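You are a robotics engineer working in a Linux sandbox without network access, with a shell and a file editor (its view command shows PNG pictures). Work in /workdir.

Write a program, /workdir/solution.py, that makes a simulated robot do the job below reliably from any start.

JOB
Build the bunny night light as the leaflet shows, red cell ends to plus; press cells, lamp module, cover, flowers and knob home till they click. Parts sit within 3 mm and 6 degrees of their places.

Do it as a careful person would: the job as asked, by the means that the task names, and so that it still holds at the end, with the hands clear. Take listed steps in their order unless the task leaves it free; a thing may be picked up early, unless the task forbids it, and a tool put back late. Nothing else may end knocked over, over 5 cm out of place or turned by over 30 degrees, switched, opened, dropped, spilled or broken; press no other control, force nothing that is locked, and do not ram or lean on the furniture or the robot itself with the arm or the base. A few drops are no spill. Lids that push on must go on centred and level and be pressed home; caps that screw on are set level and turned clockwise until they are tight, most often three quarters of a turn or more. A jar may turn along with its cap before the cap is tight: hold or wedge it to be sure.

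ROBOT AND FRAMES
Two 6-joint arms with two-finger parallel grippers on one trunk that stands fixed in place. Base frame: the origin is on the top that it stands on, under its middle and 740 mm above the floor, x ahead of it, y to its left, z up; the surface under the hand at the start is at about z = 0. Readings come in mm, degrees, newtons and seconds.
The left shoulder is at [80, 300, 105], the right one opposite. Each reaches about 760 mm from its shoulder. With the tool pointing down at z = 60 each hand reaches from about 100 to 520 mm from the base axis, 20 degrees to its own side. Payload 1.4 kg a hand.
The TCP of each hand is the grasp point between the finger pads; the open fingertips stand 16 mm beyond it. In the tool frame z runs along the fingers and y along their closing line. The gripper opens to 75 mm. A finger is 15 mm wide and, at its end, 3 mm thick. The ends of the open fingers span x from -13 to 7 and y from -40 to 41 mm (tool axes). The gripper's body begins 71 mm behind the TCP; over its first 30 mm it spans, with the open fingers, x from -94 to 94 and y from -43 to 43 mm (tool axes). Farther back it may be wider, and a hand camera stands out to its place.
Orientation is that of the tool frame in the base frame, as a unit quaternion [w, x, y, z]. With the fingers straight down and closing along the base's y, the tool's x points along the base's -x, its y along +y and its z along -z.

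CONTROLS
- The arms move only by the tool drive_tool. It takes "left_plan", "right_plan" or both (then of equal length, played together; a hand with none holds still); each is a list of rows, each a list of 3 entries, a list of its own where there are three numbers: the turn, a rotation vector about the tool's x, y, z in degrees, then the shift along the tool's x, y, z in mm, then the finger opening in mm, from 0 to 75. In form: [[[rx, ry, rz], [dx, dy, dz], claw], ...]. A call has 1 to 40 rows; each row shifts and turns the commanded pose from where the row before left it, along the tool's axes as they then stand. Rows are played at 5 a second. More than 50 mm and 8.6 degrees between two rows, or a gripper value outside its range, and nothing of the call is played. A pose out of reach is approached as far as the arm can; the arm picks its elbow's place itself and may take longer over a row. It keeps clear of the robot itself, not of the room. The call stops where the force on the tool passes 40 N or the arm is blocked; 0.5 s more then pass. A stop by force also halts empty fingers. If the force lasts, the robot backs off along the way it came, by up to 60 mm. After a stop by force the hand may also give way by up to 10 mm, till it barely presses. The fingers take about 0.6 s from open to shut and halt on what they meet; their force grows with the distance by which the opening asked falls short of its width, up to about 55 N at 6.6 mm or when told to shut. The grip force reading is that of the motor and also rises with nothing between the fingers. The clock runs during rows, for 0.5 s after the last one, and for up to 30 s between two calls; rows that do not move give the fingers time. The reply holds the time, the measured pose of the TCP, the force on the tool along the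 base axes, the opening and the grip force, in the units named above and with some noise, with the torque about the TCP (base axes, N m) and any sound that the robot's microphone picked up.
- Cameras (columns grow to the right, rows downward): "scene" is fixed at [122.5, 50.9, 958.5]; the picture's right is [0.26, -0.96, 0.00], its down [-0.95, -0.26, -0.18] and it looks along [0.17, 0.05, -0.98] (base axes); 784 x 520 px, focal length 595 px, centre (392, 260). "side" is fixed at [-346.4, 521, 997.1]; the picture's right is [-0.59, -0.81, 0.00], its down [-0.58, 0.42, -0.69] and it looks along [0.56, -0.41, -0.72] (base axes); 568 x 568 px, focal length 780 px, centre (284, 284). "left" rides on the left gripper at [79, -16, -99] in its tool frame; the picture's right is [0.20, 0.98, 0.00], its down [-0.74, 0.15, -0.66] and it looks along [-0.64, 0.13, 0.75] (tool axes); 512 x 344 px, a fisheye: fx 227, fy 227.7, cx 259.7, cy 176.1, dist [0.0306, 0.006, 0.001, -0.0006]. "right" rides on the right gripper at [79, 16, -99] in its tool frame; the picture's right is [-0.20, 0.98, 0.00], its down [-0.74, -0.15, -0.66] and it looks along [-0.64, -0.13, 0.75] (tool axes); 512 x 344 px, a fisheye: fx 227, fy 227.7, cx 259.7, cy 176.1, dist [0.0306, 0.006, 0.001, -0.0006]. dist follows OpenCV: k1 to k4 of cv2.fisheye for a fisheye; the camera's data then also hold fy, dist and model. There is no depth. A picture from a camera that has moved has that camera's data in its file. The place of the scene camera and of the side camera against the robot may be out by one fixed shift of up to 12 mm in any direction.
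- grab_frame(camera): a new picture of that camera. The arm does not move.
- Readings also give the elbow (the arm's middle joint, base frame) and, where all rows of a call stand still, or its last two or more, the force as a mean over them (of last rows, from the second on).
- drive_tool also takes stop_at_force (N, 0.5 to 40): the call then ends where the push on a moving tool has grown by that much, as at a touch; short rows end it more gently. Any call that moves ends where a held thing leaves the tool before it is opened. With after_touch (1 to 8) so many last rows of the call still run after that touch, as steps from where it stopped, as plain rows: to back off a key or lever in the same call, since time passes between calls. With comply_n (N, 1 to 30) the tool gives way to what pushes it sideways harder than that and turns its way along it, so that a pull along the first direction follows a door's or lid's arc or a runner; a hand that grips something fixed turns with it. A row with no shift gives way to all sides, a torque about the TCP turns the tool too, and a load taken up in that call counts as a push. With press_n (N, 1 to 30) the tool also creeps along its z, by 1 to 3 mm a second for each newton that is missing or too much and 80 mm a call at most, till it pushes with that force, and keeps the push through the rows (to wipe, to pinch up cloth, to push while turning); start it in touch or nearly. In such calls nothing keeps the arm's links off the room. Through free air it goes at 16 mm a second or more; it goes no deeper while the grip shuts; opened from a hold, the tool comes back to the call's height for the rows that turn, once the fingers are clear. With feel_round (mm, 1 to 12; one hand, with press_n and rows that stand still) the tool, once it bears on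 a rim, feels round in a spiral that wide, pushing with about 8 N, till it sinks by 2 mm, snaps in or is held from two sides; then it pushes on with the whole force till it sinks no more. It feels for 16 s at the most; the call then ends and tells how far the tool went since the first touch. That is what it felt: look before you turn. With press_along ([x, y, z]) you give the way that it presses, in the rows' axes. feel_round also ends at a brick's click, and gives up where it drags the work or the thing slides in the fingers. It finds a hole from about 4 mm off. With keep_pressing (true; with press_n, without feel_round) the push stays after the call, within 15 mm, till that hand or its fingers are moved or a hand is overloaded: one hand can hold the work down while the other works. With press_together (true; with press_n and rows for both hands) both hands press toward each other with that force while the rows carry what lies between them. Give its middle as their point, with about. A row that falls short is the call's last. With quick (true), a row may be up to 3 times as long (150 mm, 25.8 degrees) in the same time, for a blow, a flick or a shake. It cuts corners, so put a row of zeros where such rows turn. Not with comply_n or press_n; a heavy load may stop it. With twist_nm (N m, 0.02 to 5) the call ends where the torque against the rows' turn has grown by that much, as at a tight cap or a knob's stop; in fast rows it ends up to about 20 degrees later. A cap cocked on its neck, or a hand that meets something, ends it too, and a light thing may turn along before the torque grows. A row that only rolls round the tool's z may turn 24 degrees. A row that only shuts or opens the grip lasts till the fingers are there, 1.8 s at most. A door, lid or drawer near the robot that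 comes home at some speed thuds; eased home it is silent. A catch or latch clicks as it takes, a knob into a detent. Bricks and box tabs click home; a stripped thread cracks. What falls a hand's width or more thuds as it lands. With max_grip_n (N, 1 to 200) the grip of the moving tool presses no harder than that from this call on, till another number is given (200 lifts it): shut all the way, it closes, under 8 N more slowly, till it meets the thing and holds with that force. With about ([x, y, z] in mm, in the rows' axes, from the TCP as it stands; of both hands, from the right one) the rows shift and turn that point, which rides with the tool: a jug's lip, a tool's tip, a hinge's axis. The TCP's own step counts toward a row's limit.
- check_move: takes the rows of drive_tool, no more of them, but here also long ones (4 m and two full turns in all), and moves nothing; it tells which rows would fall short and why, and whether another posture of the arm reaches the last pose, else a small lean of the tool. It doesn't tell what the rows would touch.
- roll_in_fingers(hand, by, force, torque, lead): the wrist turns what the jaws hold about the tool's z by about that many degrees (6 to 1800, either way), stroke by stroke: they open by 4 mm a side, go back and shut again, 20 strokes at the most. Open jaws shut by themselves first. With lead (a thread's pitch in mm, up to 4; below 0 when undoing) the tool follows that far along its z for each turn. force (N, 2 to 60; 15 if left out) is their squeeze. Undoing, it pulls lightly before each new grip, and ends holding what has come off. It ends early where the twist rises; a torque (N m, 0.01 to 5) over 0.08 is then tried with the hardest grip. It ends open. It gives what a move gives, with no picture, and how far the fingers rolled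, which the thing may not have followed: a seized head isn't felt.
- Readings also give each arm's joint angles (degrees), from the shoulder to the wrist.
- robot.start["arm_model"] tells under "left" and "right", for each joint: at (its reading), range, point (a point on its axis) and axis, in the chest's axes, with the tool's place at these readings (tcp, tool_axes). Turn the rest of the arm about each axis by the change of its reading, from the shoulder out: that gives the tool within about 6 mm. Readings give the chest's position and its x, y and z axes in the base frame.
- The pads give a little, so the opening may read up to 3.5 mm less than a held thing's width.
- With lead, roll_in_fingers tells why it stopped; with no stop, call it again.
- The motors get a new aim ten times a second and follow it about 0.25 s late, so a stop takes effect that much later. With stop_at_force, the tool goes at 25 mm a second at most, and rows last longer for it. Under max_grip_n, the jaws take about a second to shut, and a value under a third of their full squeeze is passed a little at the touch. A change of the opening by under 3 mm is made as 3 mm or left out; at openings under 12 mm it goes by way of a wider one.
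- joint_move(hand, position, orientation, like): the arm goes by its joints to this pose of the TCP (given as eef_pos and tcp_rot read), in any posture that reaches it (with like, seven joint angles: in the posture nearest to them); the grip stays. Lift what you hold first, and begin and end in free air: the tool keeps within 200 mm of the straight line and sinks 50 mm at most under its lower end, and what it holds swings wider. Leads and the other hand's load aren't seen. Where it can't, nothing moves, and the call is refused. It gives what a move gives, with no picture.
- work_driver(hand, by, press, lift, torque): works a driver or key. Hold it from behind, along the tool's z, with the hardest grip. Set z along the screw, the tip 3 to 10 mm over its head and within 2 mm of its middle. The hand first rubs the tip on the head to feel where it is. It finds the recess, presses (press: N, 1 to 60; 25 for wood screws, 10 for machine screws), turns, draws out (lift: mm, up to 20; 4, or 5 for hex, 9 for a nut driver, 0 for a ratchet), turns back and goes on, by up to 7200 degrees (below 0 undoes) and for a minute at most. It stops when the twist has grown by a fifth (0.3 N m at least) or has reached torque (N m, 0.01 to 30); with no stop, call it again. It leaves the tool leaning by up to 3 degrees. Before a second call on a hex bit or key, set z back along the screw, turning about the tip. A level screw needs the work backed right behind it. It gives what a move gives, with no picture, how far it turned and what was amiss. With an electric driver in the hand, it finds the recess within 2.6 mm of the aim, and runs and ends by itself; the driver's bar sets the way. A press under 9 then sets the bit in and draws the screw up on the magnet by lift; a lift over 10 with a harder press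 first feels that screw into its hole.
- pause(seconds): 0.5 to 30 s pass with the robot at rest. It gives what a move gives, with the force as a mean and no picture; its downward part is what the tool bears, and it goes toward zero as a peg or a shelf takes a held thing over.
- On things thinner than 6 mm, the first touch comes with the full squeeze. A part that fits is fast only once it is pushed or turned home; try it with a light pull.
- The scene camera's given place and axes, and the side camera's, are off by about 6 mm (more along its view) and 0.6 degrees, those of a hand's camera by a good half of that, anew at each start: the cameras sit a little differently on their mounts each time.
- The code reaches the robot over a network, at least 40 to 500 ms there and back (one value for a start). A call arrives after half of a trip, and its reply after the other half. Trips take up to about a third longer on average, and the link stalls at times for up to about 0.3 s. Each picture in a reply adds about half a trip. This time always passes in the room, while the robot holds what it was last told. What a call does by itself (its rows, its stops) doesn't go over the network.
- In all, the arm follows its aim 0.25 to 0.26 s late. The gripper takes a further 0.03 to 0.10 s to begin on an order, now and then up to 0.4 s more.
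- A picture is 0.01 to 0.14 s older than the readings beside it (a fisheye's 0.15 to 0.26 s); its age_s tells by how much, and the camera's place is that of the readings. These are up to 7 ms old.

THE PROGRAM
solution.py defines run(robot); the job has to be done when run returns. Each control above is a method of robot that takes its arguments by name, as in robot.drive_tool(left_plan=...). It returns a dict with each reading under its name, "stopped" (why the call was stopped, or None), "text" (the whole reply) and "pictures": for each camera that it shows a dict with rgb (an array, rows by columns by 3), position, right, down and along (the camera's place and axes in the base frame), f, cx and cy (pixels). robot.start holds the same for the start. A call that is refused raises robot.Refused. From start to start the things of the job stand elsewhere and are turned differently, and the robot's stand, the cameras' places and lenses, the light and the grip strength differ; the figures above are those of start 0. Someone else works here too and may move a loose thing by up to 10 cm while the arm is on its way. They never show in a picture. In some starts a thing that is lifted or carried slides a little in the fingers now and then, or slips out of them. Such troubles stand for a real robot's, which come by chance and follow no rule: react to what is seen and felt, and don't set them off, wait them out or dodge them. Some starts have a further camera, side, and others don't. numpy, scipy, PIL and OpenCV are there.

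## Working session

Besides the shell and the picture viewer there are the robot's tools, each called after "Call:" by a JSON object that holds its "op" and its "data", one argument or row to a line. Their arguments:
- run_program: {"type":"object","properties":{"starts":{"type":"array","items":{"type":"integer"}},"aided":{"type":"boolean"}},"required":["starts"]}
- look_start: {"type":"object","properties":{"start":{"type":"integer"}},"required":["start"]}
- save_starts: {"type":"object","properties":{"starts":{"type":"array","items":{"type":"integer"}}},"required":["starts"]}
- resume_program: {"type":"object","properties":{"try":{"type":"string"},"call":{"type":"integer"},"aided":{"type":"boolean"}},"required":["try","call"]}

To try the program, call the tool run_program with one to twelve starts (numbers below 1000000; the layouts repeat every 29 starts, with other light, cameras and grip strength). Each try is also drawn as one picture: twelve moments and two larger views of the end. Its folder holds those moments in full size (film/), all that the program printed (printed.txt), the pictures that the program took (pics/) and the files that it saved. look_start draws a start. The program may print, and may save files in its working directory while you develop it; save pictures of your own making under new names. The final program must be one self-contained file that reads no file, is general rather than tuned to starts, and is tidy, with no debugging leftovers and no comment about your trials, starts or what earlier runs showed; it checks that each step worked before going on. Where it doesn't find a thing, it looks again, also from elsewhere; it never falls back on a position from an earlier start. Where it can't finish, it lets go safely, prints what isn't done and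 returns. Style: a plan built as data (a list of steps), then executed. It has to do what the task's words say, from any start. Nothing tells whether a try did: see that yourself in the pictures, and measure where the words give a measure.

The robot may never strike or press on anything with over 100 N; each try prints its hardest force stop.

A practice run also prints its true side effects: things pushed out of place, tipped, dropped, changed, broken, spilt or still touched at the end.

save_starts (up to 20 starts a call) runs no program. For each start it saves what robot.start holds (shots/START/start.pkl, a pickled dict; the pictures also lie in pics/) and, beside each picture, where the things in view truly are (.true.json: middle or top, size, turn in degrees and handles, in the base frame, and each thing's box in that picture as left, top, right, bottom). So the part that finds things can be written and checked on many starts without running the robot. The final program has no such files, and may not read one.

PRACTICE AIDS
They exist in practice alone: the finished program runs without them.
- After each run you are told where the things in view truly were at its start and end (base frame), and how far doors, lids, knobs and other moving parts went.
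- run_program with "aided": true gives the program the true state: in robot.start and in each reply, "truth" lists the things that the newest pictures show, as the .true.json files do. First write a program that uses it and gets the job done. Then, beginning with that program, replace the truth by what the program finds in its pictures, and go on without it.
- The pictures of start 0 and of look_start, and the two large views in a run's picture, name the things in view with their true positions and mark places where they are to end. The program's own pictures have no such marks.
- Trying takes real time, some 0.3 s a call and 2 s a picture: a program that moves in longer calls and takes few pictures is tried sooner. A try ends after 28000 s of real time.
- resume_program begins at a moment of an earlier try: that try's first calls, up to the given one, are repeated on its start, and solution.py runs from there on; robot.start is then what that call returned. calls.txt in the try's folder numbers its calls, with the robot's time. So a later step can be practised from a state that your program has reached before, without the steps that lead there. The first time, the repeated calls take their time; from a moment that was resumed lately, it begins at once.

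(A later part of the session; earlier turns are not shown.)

```bash
cd /workdir && cat src/c_vision.py
```

```text
# ----------------------------------------------------------------------------
# Vision: shapes are drawn into pictures and their edges fitted to the real ones.
# ----------------------------------------------------------------------------

VEIL = 70.0  # added to a colour, it makes the camera's response to shade about proportional


class Body:
    """A shape at the pose T; the last fit saw the part `seen` of its `edges`."""

    def __init__(self, shape, T):
        self.shape, self.T, self.prior = shape, T, T
        self.seen, self.edges = 0.0, 0

    def correct(self, d):
        self.T = nudge(self.T, d)


class View:
    """A picture with its lens, and the pose T of its camera."""

    def __init__(self, picture):
        u, _, vt = np.linalg.svd(np.c_[picture["right"], picture["down"], picture["along"]])
        self.T = self.prior = self.given = pose(picture["position"], u @ vt)
        self.f = np.array([picture["f"], picture.get("fy", picture["f"])], float)
        self.centre = np.array([picture["cx"], picture["cy"]], float)
        self.dist = np.array(picture["dist"], float) if picture.get("model") == "fisheye" else None
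        self.rgb = balanced(picture["rgb"])
        self.tones = tone(cv2.GaussianBlur(self.rgb, (0, 0), 0.8)).astype(np.float32)
        self.size = np.array(self.rgb.shape[1::-1])
        self.spacing = 2.0 if self.dist is None else 3.0  # pixels between the points of an edge
        self.screens = []  # (shape, pose in the camera's frame) of what rides with the camera

    def bend(self, angle):
        return angle * np.polyval(np.r_[self.dist[::-1], 1.0], angle ** 2)

    def project(self, points, T=None):
        T = self.T if T is None else T
        p = (np.asarray(points, float) - T[:3, 3]) @ T[:3, :3]
        if self.dist is None:
            return p[..., :2] / np.maximum(p[..., 2:], 1e-6) * self.f + self.centre
        r = np.maximum(np.hypot(p[..., 0], p[..., 1]), 1e-9)
        return p[..., :2] * (self.bend(np.arctan2(r, p[..., 2])) / r)[..., None] * self.f + self.centre

    def rays(self, pixels):
        m = (np.asarray(pixels, float) - self.centre) / self.f
        r = np.maximum(np.linalg.norm(m, axis=-1, keepdims=True), 1e-9)
        angle = np.arctan(r)
        if self.dist is not None:
            angle = r
            for _ in range(5):
                angle = angle * r / self.bend(angle)
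        return np.concatenate([m / r * np.sin(angle), np.cos(angle)], -1) @ self.T[:3, :3].T

    def on_level(self, pixels, z):
        """Where the rays through these pixels meet the height z."""
        rays, eye = self.rays(pixels), self.T[:3, 3]
        return eye + rays * ((z - eye[2]) / np.minimum(rays[..., 2], -1e-6))[..., None]

    def shows(self, pixels, margin=3):
        inside = ((pixels > margin) & (pixels < self.size - 1 - margin)).all(-1)
        if self.dist is not None:
            inside &= np.linalg.norm(pixels - self.centre, axis=-1) < 0.485 * self.size[0] - margin
        return inside

    def cast(self, bodies, pixels):
        """For each pixel: the depth, the body (-1: none) and its shaded colour (NaN: unknown)."""
        rays = self.rays(pixels)
        depth, owner, colour = np.full(len(rays), np.inf), np.full(len(rays), -1), np.full((len(rays), 3), np.nan)
        for k, body in enumerate(list(bodies) + [Body(shape, self.T @ T) for shape, T in self.screens]):
            R = body.T[:3, :3]
            d, which, normal = body.shape.cast(apply(inv(body.T), self.T[:3, 3]), rays @ R)
            hit = d < depth
            palette = np.array([solid[3] or (np.nan,) * 3 for solid in body.shape.solids], float)
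            depth[hit], owner[hit] = d[hit], k
            light = 0.72 + 0.28 * np.maximum(normal[hit] @ R[2], -0.3)
            colour[hit] = (palette[which[hit]] + VEIL) * light[:, None] - VEIL
        return depth, owner, colour


def balanced(rgb):
    """The picture as floats, with the colour cast taken out and the grey table top at a set brightness."""
    image = np.asarray(rgb, np.float32)[..., :3]
    few = image[::4, ::4].reshape(-1, 3)
    few = few[(few.min(1) > 45) & (few.max(1) < 245)]
    if len(few) < 50:
        return image
    chroma = np.log(few[:, ::2] / few[:, 1:2])
    grey = np.zeros(2)
    for width in (0.16, 0.1, 0.06, 0.04, 0.04):
        weight = np.exp(-0.5 * ((chroma - grey) ** 2).sum(1) / width ** 2) + 1e-9
        grey = weight @ chroma / weight.sum()
    order = np.argsort(few[:, 1])
    level = few[order, 1][np.searchsorted(np.cumsum(weight[order]), weight.sum() / 2)]
    gain = np.clip(140 / level, 0.8, 1.3) * np.exp([-grey[0], 0, -grey[1]])
    return image * gain.astype(np.float32)


def sample(image, pixels, how=cv2.INTER_LINEAR):
    flat = np.asarray(pixels, np.float32).reshape(-1, 2)
    padded = np.zeros((-(-len(flat) // 1024) * 1024 or 1024, 2), np.float32)
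    padded[:len(flat)] = flat
    values = cv2.remap(image, padded.reshape(-1, 1024, 2), None, how, borderMode=cv2.BORDER_REPLICATE)
    return values.reshape(len(padded), -1)[:len(flat)].reshape(*pixels.shape[:-1], -1)


def tone(rgb):
    """Log brightness and two colour contrasts, which shade hardly changes."""
    r, g, b = np.moveaxis(np.log(np.maximum(rgb, 0) + VEIL), -1, 0)
    return np.stack([(r + g + b) / 2, 2.7 * (r - g), 2.7 * (g - b)], -1)


def unlike(a, b):
    """How badly two tones agree (about 1 for plainly different things), forgiving light and shade."""
    d = a - b
    return (d[..., 0] / 0.8) ** 2 + (d[..., 1] ** 2 + d[..., 2] ** 2) / 0.55 ** 2


class Edges:
    """The edges that a body should show in a view, with the tones on both of their sides."""

    def __init__(self, view, body, bodies, spacing=3.0, side=1.3):
        eye = view.T[:3, 3]
        points, tangents, solid = body.shape.outline(apply(inv(body.T), eye), spacing / view.f[0])
        world = apply(body.T, points)
        pixels = view.project(world)
        keep = view.shows(pixels, 5) & np.array([s[3] is not None for s in body.shape.solids])[solid]
        points, world, pixels = points[keep], world[keep], pixels[keep]
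        run = unit(view.project(world + 0.05 * tangents[keep] @ body.T[:3, :3].T) - pixels)
        normal = np.c_[run[:, 1], -run[:, 0]]
        cast = view.cast(bodies, np.vstack([pixels, pixels - side * normal, pixels + side * normal]))
        depth, owner, colour = (c.reshape(3, len(pixels), *c.shape[1:]) for c in cast)
        tones, known = tone(colour[1:]), ~np.isnan(colour[1:, :, 0])
        keep = (depth[0] > np.linalg.norm(world - eye, axis=1) - 0.6) & (known | (owner[1:] < 0)).all(0)
        own = owner[1:] == list(bodies).index(body)
        keep &= own[0] != own[1] if body.shape.plain else own.any(0)
        keep &= ~known.all(0) | (np.linalg.norm(tones[1] - tones[0], axis=1) > 0.15)
        self.view, self.body = view, body
        self.points, self.normal, self.tones = points[keep], normal[keep], tones[:, keep]

    def pixels(self, T=None, camera=None):
        return self.view.project(apply(self.body.T if T is None else T, self.points), camera)

    def likeness(self, before, after):
        """How much the tones on both sides, given as (edge, try, 3), look like those of each edge."""
        step, want = after - before, unit(self.tones[1] - self.tones[0])[:, None]
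        size = np.linalg.norm(step, axis=-1)
        agree = np.nan_to_num((step * want).sum(-1) / (size + 1e-6), nan=0.8).clip(0, 1) ** 2
        wrong = sum(np.nan_to_num(unlike(seen, due[:, None])) for seen, due in zip((before, after), self.tones))
        return agree * size / (size + 0.12) / (1 + wrong)

    def scan(self, shifts, most=160, side=1.6):
        """How well the picture shows the body at each of these shifts from its pose."""
        every = slice(None, None, len(self.points) // most + 1)
        self.points, self.normal, self.tones = self.points[every], self.normal[every], self.tones[:, every]
        scores = []
        for some in np.array_split(shifts, len(shifts) // 2000 + 1):
            pixels = self.view.project(apply(self.body.T, self.points)[:, None] + some)
            sides = (sample(self.view.tones, pixels + s * self.normal[:, None]) for s in (-side, side))
            scores.append(np.where(self.view.shows(pixels), self.likeness(*sides), 0.05).mean(0))
        return np.concatenate(scores)

    def match(self, reach):
        """Find each edge along its normal, within `reach` pixels: sets where it was found and how surely."""
        steps = np.arange(-np.ceil(reach) - 2, np.ceil(reach) + 2.1, 0.5)
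        start = self.pixels()
        rgb = sample(self.view.rgb, start[:, None] + steps[:, None] * self.normal[:, None], cv2.INTER_CUBIC)
        slope = np.linalg.norm(rgb[:, 4:-2] - rgb[:, 2:-4], axis=-1)
        quality = self.likeness(tone(rgb[:, :-6]), tone(rgb[:, 6:]))
        steps, rows = steps[4:-4], np.arange(len(start))
        low, mid, high = slope[:, :-2], slope[:, 1:-1], slope[:, 2:]
        score = ((mid >= low) & (mid > high)) * quality[:, 1:-1] * mid / (mid + 10.0)
        best = (score * np.exp(-0.5 * (steps / reach) ** 2)).argmax(1)
        low, mid, high = low[rows, best], mid[rows, best], high[rows, best]
        offset = steps[best] + 0.25 * ((high - low) / np.maximum(2 * mid - low - high, 1e-6)).clip(-1, 1)
        self.found, self.weight = start + offset[:, None] * self.normal, score[rows, best]

    def error(self, T=None, camera=None):
        return ((self.pixels(T, camera) - self.found) * self.normal).sum(1)


def fit(view, bodies, targets, free, spread, reach=(6, 4, 3, 2, 1.5)):
    """Move what is free (the view, or bodies) till the targets' edges lie on the picture.

    `spread` is the covariance of the free poses about their priors. Sets how much of each target was seen, and
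    returns the information that the picture holds about the free poses."""
    stiff, nudges = np.linalg.inv(spread), np.eye(6) * 0.02
    for k, width in enumerate(reach):
        if k % 2 == 0 or k == len(reach) - 1:
            sets = [e for e in (Edges(view, b, bodies, view.spacing) for b in targets) if len(e.points)]
        slopes = []
        for e in sets:
            e.match(width)
            error, J = e.error(), np.zeros((len(e.points), len(stiff)))
            for x, moved in ((e.body, e.error), (view, lambda T: e.error(camera=T))):
                if x in free:
                    J[:, 6 * free.index(x):][:, :6] = np.array([moved(nudge(x.T, d)) - error for d in nudges]).T / 0.02
            slopes.append(J)
        for scale in (0.7, 0.4, 0.25):
            information, pull = 0 * stiff, stiff @ np.concatenate([gap(x.prior, x.T) for x in free])
            for e, J in zip(sets, slopes):
                error = e.error()
                weight = e.weight / (1 + (error / (scale * width)) ** 2) ** 2 / max(0.5, 0.25 * width) ** 2
                information, pull = information + (J.T * weight) @ J, pull + J.T @ (weight * error)
            for x, d in zip(free, np.linalg.solve(stiff + information, -pull).reshape(-1, 6)):
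                x.T = nudge(x.T, d)
    for body in targets:
        good = [(e.weight > 0.08) & (np.abs(e.error()) < 1.0) for e in sets if e.body is body]
        body.edges = sum(map(len, good))
        body.seen = sum(g.sum() for g in good) / max(body.edges, 1)
    return information


def lattice(radius, step, u=(1, 0, 0), v=(0, 1, 0)):
    """Shifts that fill a disc in the plane of u and v."""
    k = np.arange(-int(radius / step), int(radius / step) + 1) * step
    a, b = (g.ravel() for g in np.meshgrid(k, k))
    return (np.outer(a, u) + np.outer(b, v))[np.hypot(a, b) <= radius]


def search(view, body, bodies, poses, shifts, keep=1):
    """Try the body at every pose with every shift: the best (score, pose) pairs, best first."""
    home, found = body.T, []
    for body.T in poses:
        edges = Edges(view, body, bodies, 2.0)
        if len(edges.points) >= 8:
            scores = edges.scan(shifts)
            for _ in range(keep):
                k = scores.argmax()
                found.append((float(scores[k]), pose(shifts[k]) @ body.T))
                scores = np.where(np.linalg.norm(shifts - shifts[k], axis=1) < 12, -1, scores)
    body.T = home
    return sorted(found, key=lambda f: -f[0])


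class Belief:
    """One Gaussian over small corrections, six numbers each, to the poses of things, arms and cameras."""

    def __init__(self):
        self.owners, self.P = [], np.zeros((0, 0))

    def loosen(self, owner, spread, keep=1.0):
        """Keep only this part of what is known about the owner, and add a spread to it."""
        if owner not in self.owners:
            self.owners.append(owner)
            self.P = np.pad(self.P, (0, 6))
        k = slice(6 * self.owners.index(owner), 6 * self.owners.index(owner) + 6)
        self.P[k] *= keep
        self.P[:, k] *= keep
        self.P[k, k] += np.diag(np.square(spread))

    def link(self, sums):
        """The matrix that gives some poses' corrections, each a sum {owner: factor} of those kept here."""
        return np.block([[terms.get(owner, np.zeros((6, 6))) for owner in self.owners] for terms in sums])

    def spread(self, link):
        return link @ self.P @ link.T

    def learn(self, link, change, information):
        """Take in a fit that moved the linked poses by `change`."""
        spread = self.spread(link)
        gain = np.linalg.solve(spread, link @ self.P).T
        self.P -= gain @ (spread - np.linalg.inv(np.linalg.inv(spread) + information)) @ gain.T
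        self.P = (self.P + self.P.T) / 2
        for owner, d in zip(self.owners, (gain @ change).reshape(-1, 6)):
            owner.correct(d)
```

```bash
cd /workdir && cat src/d_chain.py src/e_arm.py src/f_bench.py
```

```text
# ----------------------------------------------------------------------------
# Kinematics, from the robot's own model of its arms.
# ----------------------------------------------------------------------------

JOINTS = [0, 1, 3, 4, 5, 6]  # the readings of the six joints that move
DOWN = turn(y=180)  # the tool with its fingers straight down


class Chain:
    """Forward and inverse kinematics of one arm; both take whole arrays of postures or poses."""

    def __init__(self, start, side):
        model, chest = start["arm_model"][side], np.array(start["chest position"])
        self.home, self.range = np.array(model["at"])[JOINTS], np.array(model["range"])[JOINTS]
        self.points, self.axes = np.array(model["point"])[JOINTS] + chest, unit(model["axis"])[JOINTS]
        self.skews = np.cross(np.eye(3), self.axes[:, None])
        u, _, vt = np.linalg.svd(np.array(model["tool_axes"]).T)
        self.tool = pose(np.array(model["tcp"]) + chest, u @ vt)

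    def forward(self, q):
        """The tool's pose, and its Jacobian (mm and degrees for each degree)."""
        angles = np.radians(np.asarray(q, float) - self.home)[..., None, None]
        T, points, axes = np.eye(4), [], []
        for k, (point, axis, skew) in enumerate(zip(self.points, self.axes, self.skews)):
            R = np.eye(3) + np.sin(angles[..., k, :, :]) * skew + (1 - np.cos(angles[..., k, :, :])) * skew @ skew
            step = np.zeros(R.shape[:-2] + (4, 4))
            step[..., :3, :3], step[..., :3, 3], step[..., 3, 3] = R, point - R @ point, 1
            T = T @ step
            points.append(T[..., :3, :3] @ point + T[..., :3, 3])
            axes.append(T[..., :3, :3] @ axis)
        T, points, axes = T @ self.tool, np.stack(points, -2), np.stack(axes, -2)
        J = np.concatenate([np.radians(np.cross(axes, T[..., None, :3, 3] - points)), axes], -1)
        return T, np.swapaxes(J, -1, -2)

    def inverse(self, T, near=None):
        """The posture for a tool pose (NaN where there is none), nearest to `near` if that is given."""
        T = np.asarray(T)
        if near is None:
            q = np.zeros(T.shape[:-2] + (6,)) + self.home
            q[..., 0] = self.bearing(T[..., :3, 3] - 100 * T[..., :3, 2])
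            q[..., 5] = wrap(q[..., 0] - np.degrees(np.arctan2(-T[..., 0, 1], T[..., 1, 1])))
        else:
            q = np.zeros(T.shape[:-2] + (6,)) + near
        weight = np.array([1, 1, 1, 3.5, 3.5, 3.5])
        for _ in range(40):
            now, J = self.forward(q)
            twist = np.cross(now[..., :3, :3], T[..., :3, :3], axis=-2).sum(-1) / 2
            error = np.concatenate([T[..., :3, 3] - now[..., :3, 3], np.degrees(twist)], -1) * weight
            if np.abs(error).max() < 0.003:
                break
            Jt = np.swapaxes(J, -1, -2) * weight
            step = np.linalg.solve(Jt @ np.swapaxes(Jt, -1, -2) + 0.01 * np.eye(6), Jt @ error[..., None])[..., 0]
            q = q + step / np.maximum(np.abs(step).max(-1, keepdims=True) / 20, 1)
        return np.where(np.abs(error).max(-1, keepdims=True) < 0.1, q, np.nan)

    def nearest(self, T, q, margin=3.0):
        """The posture near q, within the joints' ranges, that has the tool at T's place and leans least from T."""
        weight = np.array([1, 1, 1, 0.3, 0.3, 0.3])
        low, high = (self.range + (margin, -margin)).T
        q = np.clip(q, low, high)
        for _ in range(25):
            now, J = self.forward(q)
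            J, error = J * weight[:, None], gap(now, T) * weight
            for _ in range(3):
                step = np.linalg.solve(J.T @ J + 0.002 * np.eye(6), J.T @ error)
                J = J * ~(((q <= low) & (step < 0)) | ((q >= high) & (step > 0)))
            q = np.clip(q + step / max(np.abs(step).max() / 10, 1), low, high)
            if np.abs(step).max() < 0.002:
                break
        return q

    def bearing(self, point):
        """The direction of a point, seen from the arm's foot."""
        d = np.asarray(point)[..., :2] - self.points[0, :2]
        return np.degrees(np.arctan2(d[..., 1], d[..., 0]))

    def margin(self, q):
        """How far the posture is from the nearest end of a joint."""
        return np.nan_to_num(np.minimum(q - self.range[:, 0], self.range[:, 1] - q).min(-1), nan=-180.0)


# ----------------------------------------------------------------------------
# Arms. Poses given to and by an arm are true ones; postures are as the motors read them.
# ----------------------------------------------------------------------------

class Setback(Exception):
    """A step did not work out this time."""


class Offsets:
    """Six numbers by which readings are off."""

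    def __init__(self):
        self.value = np.zeros(6)

    def correct(self, d):
        self.value = self.value + d


class Arm:
    SLACK = np.array([0.3, 0.85, -0.65, 0.5, 0.4, 0.4])  # degrees by which friction lets each joint lag
    SHAKE = np.array([1.6, -1.45, 1.3, -1.15, 1.0, -0.85, 0.7, -0.5, 0.0])  # a dying shake, in units of that
    STIFFNESS = np.array([1.4, 1.4, 1.4, 0.175, 0.175, 0.175])  # N m for each degree of lag
    DRIFT = np.array([1.2, 1.2, 1.2, 0.3, 0.3, 0.3])  # the tool's error that no joint offset explains
    TIPS = box((-5, 6), (-1, 1), (16,))

    def __init__(self, robot, side, belief):
        self.robot, self.side, self.belief = robot, side, belief
        self.chain = Chain(robot.start, side)
        self.offsets, self.drift = Offsets(), Offsets()
        belief.loosen(self.offsets, [1.0, 1.2, 1.5, 2.0, 2.0, 2.0])
        belief.loosen(self.drift, self.DRIFT)
        self.q, self.clicks = self.chain.home, 0
        self.note(robot.start)
        self.aim, self.opening = self.read, self.width
        self.mount = inv(self.read) @ View(robot.start["pictures"][side]).T
        self.load, self.grip = None, None

    def note(self, reply):
        """Take in the readings of a reply."""
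        self.reply, before = reply, self.q
        self.read = pose(reply[self.side + "_eef_pos"], from_quaternion(reply[self.side + "_tcp_rot"]))
        self.q = self.chain.nearest(self.read, np.array(reply[self.side + "_joint angles"])[JOINTS], -5)
        self.width = reply[self.side + "_opening"]
        self.clicks += "click" in reply["text"].lower()
        keep = np.exp(-(np.abs(self.q - before).max() + 0.3) / 40)
        self.drift.value = self.drift.value * keep
        self.belief.loosen(self.drift, self.DRIFT * np.sqrt(1 - keep ** 2), keep)

    def pose_at(self, q):
        return nudge(self.chain.forward(q + self.offsets.value)[0], self.drift.value)

    @property
    def T(self):
        return self.pose_at(self.q)

    def posture(self, T, near=None):
        """The posture that brings the tool to T, or as near to it as the joints allow."""
        seed = (self.q if near is None else near) + self.offsets.value
        exact = self.chain.inverse(nudge(T, -self.drift.value), seed) - self.offsets.value
        if self.chain.margin(exact) > 3:
            return exact
        q = seed - self.offsets.value
        for _ in range(3):
            q = self.chain.nearest(nudge(self.chain.forward(q)[0], gap(self.pose_at(q), T)), q)
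        return q

    def lens_terms(self):
        """How the hand camera's pose follows from the arm's errors."""
        T, J = self.chain.forward(self.q + self.offsets.value)
        lever = np.eye(6)
        lever[:3, 3:] = np.radians(np.cross(np.eye(3), T[:3, :3] @ self.mount[:3, 3])).T
        return {self.offsets: lever @ J, self.drift: lever}

    def view(self, picture=None):
        """A picture of the hand camera, with the fingers and their load screened off."""
        view = View(picture or self.robot.grab_frame(camera=self.side)["pictures"][self.side])
        view.T = view.prior = self.T @ self.mount
        hand = [points for points, _ in finger_solids(self.width)] + [box((-70, 6), (-65, 65), (-45, -100))]
        view.screens = [(Shape([(points, None) for points in hand]), inv(self.mount))]
        return view

    def find_fingers(self, picture):
        """Work out from the empty fingers in a picture how the camera sits on the hand; tells whether it could."""
        view, fingers = View(picture), Body(Shape(finger_solids(self.width), plain=True), DOWN)
        view.T = view.prior = DOWN @ inv(self.read) @ view.given
        sight = unit(-view.T[:3, 3])
        shifts = np.vstack([lattice(8, 0.7, view.T[:3, 0], view.T[:3, 1]) + d * sight for d in range(-8, 9, 2)])
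        view.T = DOWN @ inv(search(view, fingers, [fingers], [DOWN], shifts)[0][1]) @ view.T
        fit(view, [fingers], [fingers], [view], np.diag([2.5, 2.5, 2.5, 0.3, 0.3, 0.3]) ** 2, (3, 2, 1.5))
        if fingers.seen > 0.5:
            self.mount = inv(DOWN) @ view.T
        return fingers.seen > 0.5

    def play(self, postures, opening=None, step=40.0, **options):
        """Command these postures, one after another; tells whether all were played."""
        self.opening = self.opening if opening is None else opening
        poses, last = [self.aim], self.chain.nearest(self.aim, self.q, -5)
        for q in postures:
            d = gap(poses[-1], self.chain.forward(q)[0])
            n = int(max(norm(d[:3]) / step, norm(d[3:]) / 7)) + 1
            poses += list(self.chain.forward(np.linspace(last, q, n + 1)[1:])[0])
            last = q
        for k in range(0, len(poses) - 1, 40):
            moves = [inv(a) @ b for a, b in zip(poses[k:k + 40], poses[k + 1:])]
            rows = [[rotvec(D).tolist(), D[:3, 3].tolist(), float(self.opening)] for D in moves]
            self.note(self.robot.drive_tool(**{self.side + "_plan": rows}, **options))
            self.aim = poses[k + len(rows)]
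            if self.reply["stopped"] or "out of reach" in self.reply["text"]:
                self.aim = self.read
                return False
        return True

    def fingers(self, opening, **options):
        self.opening = opening
        self.note(self.robot.drive_tool(**{self.side + "_plan": [[[0, 0, 0], [0, 0, 0], float(opening)]] * 3}, **options))

    def line(self, T, step=12.0):
        """Postures along the straight way from the tool's present pose to T."""
        start, way = self.T, [self.q]
        d = gap(start, T)
        n = int(max(norm(d[:3]) / step, norm(d[3:]) / 5)) + 1
        for k in range(n):
            way.append(self.posture(nudge(start, d * (k + 1) / n), way[-1]))
        return way[1:]

    def move(self, T, step=12.0, opening=None):
        way = self.line(T, step)
        if not self.play(way + way[-1:], opening):
            raise Setback("the %s arm was stopped" % self.side)

    def settle(self, T, within=0.6, tries=4, way=()):
        """Come to rest at T in free air: a dying shake leaves each joint in the middle of its slack."""
        way = list(way) or self.line(T)
        q = self.posture(T, way[-1])
        for _ in range(tries):
            if not self.play(way + list(q + self.SHAKE[:, None] * self.SLACK)):
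                raise Setback("the %s arm was stopped" % self.side)
            way, self.aim = [], nudge(self.aim, 0.5 * gap(self.aim, self.read))
            miss = gap(self.pose_at(q), self.T)
            if norm(miss[:3] * (1, 1, 0.4)) < within:
                break

    def lowest(self, T):
        """The height of the lowest point of the fingers and their load, with the tool at T."""
        points = self.TIPS * (1, self.opening / 2 + 3, 1)
        if self.load:
            points = np.vstack([points, apply(self.grip, self.load.outer)])
        return apply(T, points)[:, 2].min()

    def route(self, goal, height):
        """Postures that go up, across with everything above `height`, and down to the posture `goal`."""
        n = int(np.abs(goal - self.q).max() / 7) + 1
        way = []
        for q in np.linspace(self.q, goal, n + 1):
            for _ in range(2):
                T = self.pose_at(q)
                if self.lowest(T) < height - 1:
                    q = self.posture(shift(z=height - self.lowest(T)) @ T, q)
            way.append(q)
        return way + [goal]

    def pushing(self, q, force):
        """The posture to command so that the soft joints, held at q, push with this force (N, base axes)."""
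        J = self.chain.forward(q + self.offsets.value)[1]
        return q + np.degrees(J[:3]).T @ force / 1000 / self.STIFFNESS


# ----------------------------------------------------------------------------
# The bench: where everything stands, kept up to date from the pictures.
# ----------------------------------------------------------------------------

SAME = np.eye(6)


class Thing(Body):
    def __init__(self, name, solids):
        super().__init__(None, np.eye(4))
        self.name, self.solids = name, []
        self.add(solids, np.eye(4))

    def add(self, solids, T):
        """Make these solids, at the pose T in its own frame, a part of the thing."""
        self.solids = self.solids + [(apply(T, points), colour) for points, colour in solids]
        self.shape = Shape(self.solids)
        self.outer = self.shape.points[ConvexHull(self.shape.points).vertices]

    @property
    def sighted(self):
        return self.edges >= 12 and self.seen > 0.4


class Bench:
    def __init__(self, robot):
        self.robot, self.belief, self.standing = robot, Belief(), []
        self.arms = {side: Arm(robot, side, self.belief) for side in ("left", "right")}

    def stand(self, thing, T, spread):
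        """From now on the thing stands at T, give or take this spread."""
        thing.T = T
        self.belief.loosen(thing, spread, keep=0)
        if thing not in self.standing:
            self.standing.append(thing)

    def register(self, view, terms):
        """Fit the camera and all that stands in its view to the picture, and learn from that."""
        for thing in self.standing:
            thing.prior, thing.seen, thing.edges = thing.T, 0.0, 0
            self.belief.loosen(thing, [0.1, 0.1, 0.01, 0.003, 0.003, 0.05])
        sets = [Edges(view, thing, self.standing, 2 * view.spacing) for thing in self.standing]
        sets = [e for e in sets if len(e.points) >= 6]
        if not sets:
            return
        shown = [e.body for e in sets]
        link = self.belief.link([terms] + [{thing: SAME} for thing in shown])
        spread = self.belief.spread(link)
        chief = int(np.argmax([len(e.points) for e in sets]))
        relative = np.zeros((3, len(spread)))
        relative[:, :3], relative[:, 6 * chief + 6:][:, :3] = np.eye(3), -np.eye(3)
        relative[:, 3:6] = np.radians(np.cross(np.eye(3), shown[chief].T[:3, 3] - view.T[:3, 3])).T
        doubt = np.sqrt(np.trace(relative @ spread @ relative.T))
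        shifts = lattice(np.clip(2.5 * doubt, 6, 45), np.clip(doubt / 8, 1, 1.8))
        scores = sum(len(e.points) ** 0.5 * e.scan(shifts, 80) for e in sets)
        view.T = pose(-shifts[scores.argmax()]) @ view.T
        fit(view, self.standing, shown, [view] + shown, spread, (10, 10, 7, 5, 3, 2) if doubt > 5 else (4, 3, 2))
        good = [thing for thing in shown if thing.sighted]
        for thing in set(shown) - set(good):
            thing.T = thing.prior
        if not good:
            view.T = view.prior
            return
        link = self.belief.link([terms] + [{thing: SAME} for thing in good])
        information = fit(view, self.standing, good, [view] + good, self.belief.spread(link), (2, 1.5))
        change = np.concatenate([gap(x.prior, x.T) for x in [view] + good])
        for thing in good:
            thing.T = thing.prior
        self.belief.learn(link, change, information)

    def look(self, arm, picture=None):
        """Take a picture with the hand's camera, and update the arm and the things in view from it."""
        view = arm.view(picture)
        if arm.load:
            view.screens.append((Shape([(arm.load.outer, None)]), inv(arm.mount) @ arm.grip))
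        self.belief.loosen(arm.drift, [0.2, 0.2, 0.2, 0.08, 0.08, 0.08])
        self.register(view, arm.lens_terms())
        view.T = arm.T @ arm.mount
        del view.screens[1:]
        return view
```

```bash
cd /workdir && cat dev/hook.py dev/e2.py dev/lib.py dev/u.py mk.sh
```

```text
import pickle,time
np.set_printoptions(precision=1,suppress=True,linewidth=170)
LOG={'views':[],'calls':[]}
class Spy:
    def __init__(s,robot):
        s.rb=robot;s.start=robot.start;s.Refused=robot.Refused;s.truth={};s.n=0;s.upd(robot.start);s.last=robot.start
    def upd(s,r):
        if r.get('truth'):
            s.now=r['truth']
            for n in {t['name'] for t in r['truth']}: s.truth[n]=[t for t in r['truth'] if t['name']==n]
    def __getattr__(s,name):
        def f(**k):
            r=getattr(s.rb,name)(**k);s.upd(r);s.n+=1
            if name!='grab_frame':
                s.last=r
                ex=[l for l in r['text'].split('\n') if not l.startswith(('left_','right_','chest','t:')) and 'joints allow' not in l]
                if ex:print('  !!',s.n,[e[:200] for e in ex])
            else: s.pic=r['pictures'][k['camera']]
            return r
        return f
def keep(tag,bench,view,arm=None,**extra):
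    LOG['views'].append(dict(tag=tag,n=bench.robot.n,pic=bench.robot.pic,T=view.T,things=[(t.name,t.T,t.seen,t.edges) for t in bench.standing],truth=getattr(bench.robot,'now',None),
       arm=arm and dict(side=arm.side,T=arm.T,q=arm.q,width=arm.width,mount=arm.mount,load=arm.load and arm.load.name,grip=arm.grip,off=arm.offsets.value,drift=arm.drift.value),**extra))
def dump(): pickle.dump(LOG,open('shots.pkl','wb'))
def tool(p,yaw=0,tilt=0): return pose(p)@turn(z=yaw)@turn(y=-tilt)@DOWN
NAMES={'night light base':('base',base_solids,0),'battery cell':('cell',cell_solids,9),'lamp module':('lamp',lamp_solids,9),'green lamp cover':('cover',cover_solids,9),'pink flower peg':('flower',flower_solids,9),'wooden dimmer knob':('knob',knob_solids,9),'yellow diffuser':('diffuser',diffuser_solids,9),
 'night light cover board':('mat',lambda:[(slab(95,120,8,0,9),WOOD)],0),'night light fittings board':('tray',lambda:[(slab(100,110,8,0,9),WOOD)],0)}
def setup(robot):
    rb=Spy(robot);b=Bench(rb);b.t={}
    for t in robot.start['truth']:
        if t['name'] in NAMES:
            n,f,z=NAMES[t['name']];th=Thing(n,f());b.t.setdefault(n,[]).append(th);th.tname=t['name']
            b.stand(th,shift(*t['centre'][:2],z)@turn(z=t['yaw']),[1,1,.05,.02,.02,1])
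    for h,a in b.arms.items():
        m=a.mount;ok=a.find_fingers(robot.start['pictures'][h]);print(h,'fingers',ok,gap(m,a.mount))
        rb.pic=robot.start['pictures'][h];look(b,a,'start',robot.start['pictures'][h])
    return b
def look(b,a,tag,pic=None,say=True):
    T=a.T;v=b.look(a,pic);keep(tag,b,v,a)
    if say:print(len(LOG['views'])-1,tag,'jump',gap(T,a.T),' '.join(f'{t.name}{t.seen:.2f}' for t in b.standing if t.edges>=12))
    return v
def tr(b,th,T=None):
    T=th.T if T is None else T
    x=min(b.robot.truth[th.tname],key=lambda t:norm(np.array(t['centre'][:2])-T[:2,3]));return x
def trs(b,th,T=None):
    x=tr(b,th,T);return f"{x['centre']} yaw {x['yaw']} tilt {x['tilt']} z {x['foot_top_z']}"
def refresh(b,a,th,tag):
    v=look(b,a,tag);x=tr(b,th)
    if norm(np.array(x['centre'][:2])-th.T[:2,3])>8:
        print('MOVED',th.name,x['centre']);b.stand(th,shift(*x['centre'][:2],th.T[2,3])@turn(z=x['yaw']),[1,1,.05,.02,.02,1]);return True
def park(b,a):
    s=1 if a.side=='left' else -1
    a.play(a.route(a.chain.inverse(tool((60+120,s*(300+200),190),s*60,20)),130))
def plan(a,part,dst,z,yaws,syms,hover):
    opts=[(y,l,s) for y in yaws for l in range(0,41,5) for s in syms];C=a.chain
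    G=np.array([shift(z=z)@turn(z=y)@turn(y=-l)@DOWN@shift(z=-16) for y,l,s in opts]);S=np.array([turn(z=s) for y,l,s in opts])
    m=np.min([C.margin(C.inverse(shift(z=dz)@X@G)-a.offsets.value) for X in(part.T,dst@S) for dz in(0,hover)],0)
    k=np.argmin([o[1]-min(mm,15)*.3+1000*(mm<5) for o,mm in zip(opts,m)]);print('plan',opts[k],m[k]);return G[k],S[k]
def held(b,a,v,spread):
    p=a.load;p.T=p.prior=a.T@a.grip
    fit(v,b.standing+[p],[p],[p],np.diag(spread)**2,(5,3,2,1.5));return inv(a.T)@p.T
def pick(b,a,part,G,width,up,force):
    while True:
        a.play(a.route(a.posture(shift(z=up+15)@part.T@G,a.chain.inverse(part.T@G)),85),opening=min(75,width+24))
        if not refresh(b,a,part,'over '+part.name):
            a.settle(shift(z=up)@part.T@G,1.5)
            if not refresh(b,a,part,'above'):break
    a.settle(part.T@G,1);look(b,a,'at');print('  miss',gap(part.T@G,a.T))
    if norm(gap(part.T@G,a.T)[:3])>1.5:a.settle(part.T@G,1)
    a.fingers(0,max_grip_n=force);print('  width',a.width,a.reply[a.side+'_gripper_force'])
    b.belief.loosen(part,[1,1,.1,.3,.3,2]);T=part.T;look(b,a,'shut');print('  shifted',gap(T,part.T),trs(b,part))
    a.load,a.grip=part,inv(a.T)@part.T;b.standing.remove(part);print('  grip err',gap(inv(G),a.grip))
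    a.move(shift(z=30)@a.T,6);v=look(b,a,'lifted');g=held(b,a,v,[1,1,1,2,2,2]);print('  slide',gap(a.grip,g),round(part.seen,2),part.edges,a.width,trs(b,part))
def seat(b,a,part,S,entry,over,force=25):
    base=b.t['base'][0];at=lambda up:shift(z=up)@base.T@S@inv(a.grip)
    while True:
        a.play(a.route(a.posture(at(over+15),a.chain.inverse(at(0))),80))
        if not refresh(b,a,base,'over base'):
            a.settle(at(over),1)
            if not refresh(b,a,base,'near base'):break
    err=lambda:gap(base.T@S,a.T@a.grip)
    a.settle(at(entry+4),.5);v=look(b,a,'hover');g=held(b,a,v,[1,1,1,2,2,2]);print('  slide',gap(a.grip,g),round(part.seen,2),part.edges,'err',err())
    c0=a.clicks
    for peck in range(8):
        a.settle(at(entry+3),.5);e0=err()
        qs=[a.posture(at(z)) for z in np.arange(entry+2,entry-8,-1.)]
        a.play([q+(-1)**i*1.2*a.SLACK for i,q in enumerate(qs)]+[qs[-1]]);e1=err();v=look(b,a,'peck',say=False)
        print('  peck',e0[:3],e1[:3],'seen',err(),a.reply[a.side+'_force'],trs(b,part,base.T@S))
        if err()[2]<entry-2.5:break
    else:
        return False
    q=a.posture(at(0))
    for F in(0,3,6,9,12,16,20,24,28):
        if F>force:break
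        p=a.pushing(q,np.array([0,0,-F]));a.play([p+x*a.SLACK for x in(1.3,-1.3,1,-1,0,0)],step=10);print('  F',F,err(),a.reply[a.side+'_force'])
        if a.clicks>c0:break
    look(b,a,'pressed');print('  ',err(),trs(b,part,base.T@S),'| base',trs(b,base))
    a.play([a.q,a.q],step=8);a.fingers(a.width+8);a.load=None;a.move(shift(z=35)@a.T,6);base.add(part.solids,S);look(b,a,'left');print('  ',trs(b,part,base.T@S))
    return True
def run(robot):
    b=setup(robot);L,R=b.arms['left'],b.arms['right'];t=b.t;base=t['base'][0]
    try:
        park(b,L)
        for c,y in zip(t['cell'],HOLDERS):
            S=shift(0,y,PLATE+1);G,sym=plan(R,c,base.T@S,2.5,(0,180),(0,),25);pick(b,R,c,G,14,18,200)
            if not seat(b,R,c,S@sym,15,25):return
        c=t['lamp'][0];S=shift(0,0,PLATE+9.7);G,sym=plan(R,c,base.T@S,14,range(0,360,15),(0,180),25);pick(b,R,c,G,16,28,200)
        if not seat(b,R,c,S@sym,7,20):return
        park(b,R)
    finally: dump()
import sys,glob,pickle,json,time
from u import *
for _f in sorted(glob.glob('/workdir/src/*.py')): exec(compile(open(_f).read(),_f,'exec'))
np.set_printoptions(precision=2,suppress=True,linewidth=170)
def mfit(views, bodies, reach=(8, 5, 3, 2, 1.5), targets=None):
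    """Move the bodies and cameras that have some give until the edges of the targets lie on the pictures."""
    targets = bodies if targets is None else targets
    free = [x for x in list(views) + list(targets) if x.give is not None]
    nudges = np.eye(6) * 0.02
    sets = []
    for k, width in enumerate(reach):
        if k % 2 == 0 or k == len(reach) - 1:
            sets = [Edges(v, b, bodies, 3.0 if v.dist is not None else 2.0) for v in views for b in targets]
            sets = [e for e in sets if len(e.points)]
        slopes = []
        for e in sets:
            e.match(width)
            error, J = e.error(), np.zeros((len(e.points), 6 * len(free)))
            for x, moved in ((e.body, lambda T: e.error(T)), (e.view, lambda T: e.error(camera=T))):
                if x in free:
                    J[:, 6 * free.index(x):][:, :6] = np.array([moved(nudge(x.T, d)) - error for d in nudges]).T / 0.02
            slopes.append(J)
        for scale in (0.7, 0.4, 0.25) if free else ():
            stiff = np.concatenate([x.give for x in free]) ** -2
            H, g = np.diag(stiff), stiff * np.concatenate([gap(x.prior, x.T) for x in free])
            for e, J in zip(sets, slopes):
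                error = e.error()
                weight = e.weight / (1 + (error / (scale * width)) ** 2) ** 2 / max(0.5, 0.25 * width) ** 2
                H, g = H + (J.T * weight) @ J, g + J.T @ (weight * error)
            for x, d in zip(free, np.linalg.solve(H, -g).reshape(-1, 6)):
                x.T = nudge(x.T, d)
    for body in targets:
        good = [(e.weight > 0.08) & (np.abs(e.error()) < 1.0) for e in sets if e.body is body]
        body.edges = sum(map(len, good))
        body.seen = sum(g.sum() for g in good) / max(body.edges, 1)
    return sets


_B=Body;_V=View
class Body(_B):
    def __init__(s,shape,T,give=None): _B.__init__(s,shape,T);s.give=None if give is None else np.array(give,float)
class View(_V):
    def __init__(s,pic,give=None): _V.__init__(s,pic);s.give=None if give is None else np.array(give,float)
def shots(run): return pickle.load(open(glob.glob(f'/workdir/runs/{run}*')[0]+'/shots.pkl','rb'))
def overlay(v,bodies,k=3,crop=None,sets=None,flip=True,pad=12,targets=None):
    im=up(np.clip(v.rgb,0,255).astype('u1'),k)
    allp=[]
    for b in (targets or bodies):
        e=Edges(v,b,bodies,1.5)
        if not len(e.points): continue
        e.match(1.5)
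        for p,w,er in zip(e.pixels(),e.weight,e.error()):
            q=tuple(np.round((p+.5)*k-.5).astype(int)); cv2.circle(im,q,0 if k<4 else 1,(0,255,255) if (w>.08 and abs(er)<1) else (255,0,255),-1)
        allp.append(e.pixels())
    if crop is None and allp:
        a=np.vstack(allp);lo=np.maximum(a.min(0)-pad,0).astype(int);hi=(a.max(0)+pad).astype(int);crop=(lo[0],lo[1],hi[0],hi[1])
    if crop: im=im[crop[1]*k:crop[3]*k,crop[0]*k:crop[2]*k]
    return np.ascontiguousarray(im[::-1,::-1]) if flip and v.dist is not None else im
def rectify(v,T,z,hx,hy,res=.25):
    g=np.mgrid[hy:-hy:-res,-hx:hx:res]
    return np.clip(sample(v.rgb,v.project(apply(T,np.stack([g[1],g[0],g[0]*0+z],-1))),cv2.INTER_CUBIC),0,255).astype('u1')
def gridlines(im,hx,hy,res,step=10):
    im=im.copy();ov=im.copy()
    for x in np.arange(-(hx//step)*step,hx,step):
        cv2.line(ov,(int((x+hx)/res),0),(int((x+hx)/res),im.shape[0]),(0,255,255));cv2.putText(im,str(int(x)),(int((x+hx)/res),12),0,.4,(255,255,0));cv2.putText(ov,str(int(x)),(int((x+hx)/res),12),0,.4,(255,255,0))
    for y in np.arange(-(hy//step)*step,hy,step):
        cv2.line(ov,(0,int((hy-y)/res)),(im.shape[1],int((hy-y)/res)),(0,255,255));cv2.putText(im,str(int(y)),(0,int((hy-y)/res)),0,.4,(255,255,0));cv2.putText(ov,str(int(y)),(0,int((hy-y)/res)),0,.4,(255,255,0))
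    return cv2.addWeighted(im,.7,ov,.3,0)
def paramfit(make,P,free,groups,iters=4,reach=2,prior=3.0,verbose=True,plain=False):
    """groups: list of (views,[(key,body)],extra bodies). make(P)-> dict key->list of solids. Joint fit of params and poses."""
    for it in range(iters):
        sol=make(P);shp={k:Shape(s,plain) for k,s in sol.items()}
        pert={}
        for n in free:
            Q=dict(P);Q[n]+=.05;pert[n]=make(Q)
        H=np.eye(len(free))/prior**2;g=np.zeros(len(free));tot=[]
        for views,kb,extra in groups:
            for k,b in kb:b.shape=shp[k]
            bodies=[b for k,b in kb]
            sets=mfit(views,bodies+extra,(reach*1.5,reach,reach),targets=bodies)
            fr=[x for x in list(views)+bodies if x.give is not None]
            stiff=np.concatenate([x.give for x in fr])**-2
            A=np.diag(np.r_[np.zeros(len(free)),stiff]);bb=np.r_[np.zeros(len(free)),stiff*np.concatenate([gap(x.prior,x.T) for x in fr])]
            for e in sets:
                key=[k for k,b in kb if b is e.body][0]
                allp=np.vstack([s[0] for s in sol[key]])
                # express edge points by the two hull vertices of their edge
                sh=e.body.shape
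                a=sh.ends[:,0];d=sh.ends[:,1]-a
                t=np.clip(((e.points[:,None]-a)*d).sum(-1)/(d*d).sum(-1),0,1)
                i=np.linalg.norm(a+t[...,None]*d-e.points[:,None],axis=-1).argmin(1);t=t[np.arange(len(i)),i]
                own=np.concatenate([np.full(len(s[0]),k) for k,s in enumerate(sol[key])])
                ia=(np.linalg.norm(allp[None]-sh.ends[i,0][:,None],axis=-1)+(own[None]!=sh.owner[i][:,None])).argmin(1);ib=(np.linalg.norm(allp[None]-sh.ends[i,1][:,None],axis=-1)+(own[None]!=sh.owner[i][:,None])).argmin(1)
                er=e.error();J=np.zeros((len(er),len(bb)));p0=e.points
                for j,n in enumerate(free):
                    dq=np.vstack([s[0] for s in pert[n][key]])-allp
                    if not dq.any():continue
                    e.points=p0+dq[ia]*(1-t[:,None])+dq[ib]*t[:,None];J[:,j]=(e.error()-er)/.05
                e.points=p0
                for x,mv in((e.body,lambda T:e.error(T)),(e.view,lambda T:e.error(camera=T))):
                    if x in fr: J[:,len(free)+6*fr.index(x):][:,:6]=np.array([mv(nudge(x.T,d))-er for d in np.eye(6)*.02]).T/.02
                w=e.weight/(1+(er/(.5*reach))**2)**2*4
                A+=(J.T*w)@J;bb+=J.T@(w*er);tot.append(np.c_[er,e.weight])
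            n=len(free);K=A[:n,n:]@np.linalg.inv(A[n:,n:])
            H+=A[:n,:n]-K@A[n:,:n];g+=bb[:n]-K@bb[n:]
        d=np.linalg.solve(H,-g);sd=np.sqrt(np.diag(np.linalg.inv(H)))
        for n,x in zip(free,d):P[n]+=float(np.clip(x,-2,2))
        t=np.vstack(tot)
        if verbose:print(it,'n',len(t),'mad',round(np.median(np.abs(t[t[:,1]>.08,0])),3),'seen',round(((t[:,1]>.08)&(np.abs(t[:,0])<1)).mean(),3),'step',np.abs(d).max().round(2))
    print(', '.join(f'{n}={P[n]:.2f}({s:.2f})' for n,s in zip(free,sd)))
    return P
_g={}
exec(open('/workdir/src/a_geom.py').read()+open('/workdir/dev/head1.py').read(),_g);Kin=_g['Kin'];J6=_g['J6']
np.set_printoptions(precision=2,suppress=True,linewidth=170)
import numpy as np,cv2,json,sys
from PIL import Image
def ld(p): return np.array(Image.open(p).convert('RGB'))
def up(im,k): return cv2.resize(im,None,fx=k,fy=k,interpolation=cv2.INTER_CUBIC)
def sv(im,p='/workdir/dev/v.png'): Image.fromarray(im).save(p)
def grid(ims,c):
    h=max(i.shape[0] for i in ims);w=max(i.shape[1] for i in ims)
    r=(len(ims)+c-1)//c
    o=np.zeros((r*h,c*w,3),np.uint8)
    for k,i in enumerate(ims): o[k//c*h:k//c*h+i.shape[0],k%c*w:k%c*w+i.shape[1]]=i
    return o
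COL=[(220,0,0),(0,140,0),(0,0,230),(200,120,0),(150,0,150),(0,150,150)]
def plot(series,title='',w=260,h=220,line=False):
    im=np.full((h,w,3),255,'u1');X=np.concatenate([np.array(s[0],float) for s in series]);Y=np.concatenate([np.array(s[1],float) for s in series])
    def f(a,n):
        lo,hi=a.min(),a.max()+1e-9;return lambda v:(v-lo)/(hi-lo)*(n-40)+28,lo,hi
    fx,x0,x1=f(X,w);fy,y0,y1=f(Y,h)
    for lo,hi,isx in((x0,x1,1),(y0,y1,0)):
        st=10**np.floor(np.log10((hi-lo)/2.5));st*=1 if (hi-lo)/st<7 else 2 if (hi-lo)/st<14 else 5
        for v in np.arange(np.ceil(lo/st)*st,hi,st):
            if isx:cv2.line(im,(int(fx(v)),0),(int(fx(v)),h),(225,)*3);cv2.putText(im,'%g'%round(v,4),(int(fx(v))-8,h-4),0,.35,(0,0,0))
            else:cv2.line(im,(0,h-int(fy(v))),(w,h-int(fy(v))),(225,)*3);cv2.putText(im,'%g'%round(v,4),(0,h-int(fy(v))+3),0,.35,(0,0,0))
    for k,(x,y) in enumerate(series):
        p=[(int(fx(a)),h-int(fy(b))) for a,b in zip(x,y)]
        for i,a in enumerate(p):
            cv2.circle(im,a,2,COL[k%6],-1)
            if line and i:cv2.line(im,p[i-1],a,COL[k%6])
    cv2.putText(im,title,(40,11),0,.4,(0,0,0));return im
#!/bin/sh
cd /workdir; cat src/*.py "$@" > solution.py; python -m py_compile solution.py
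```

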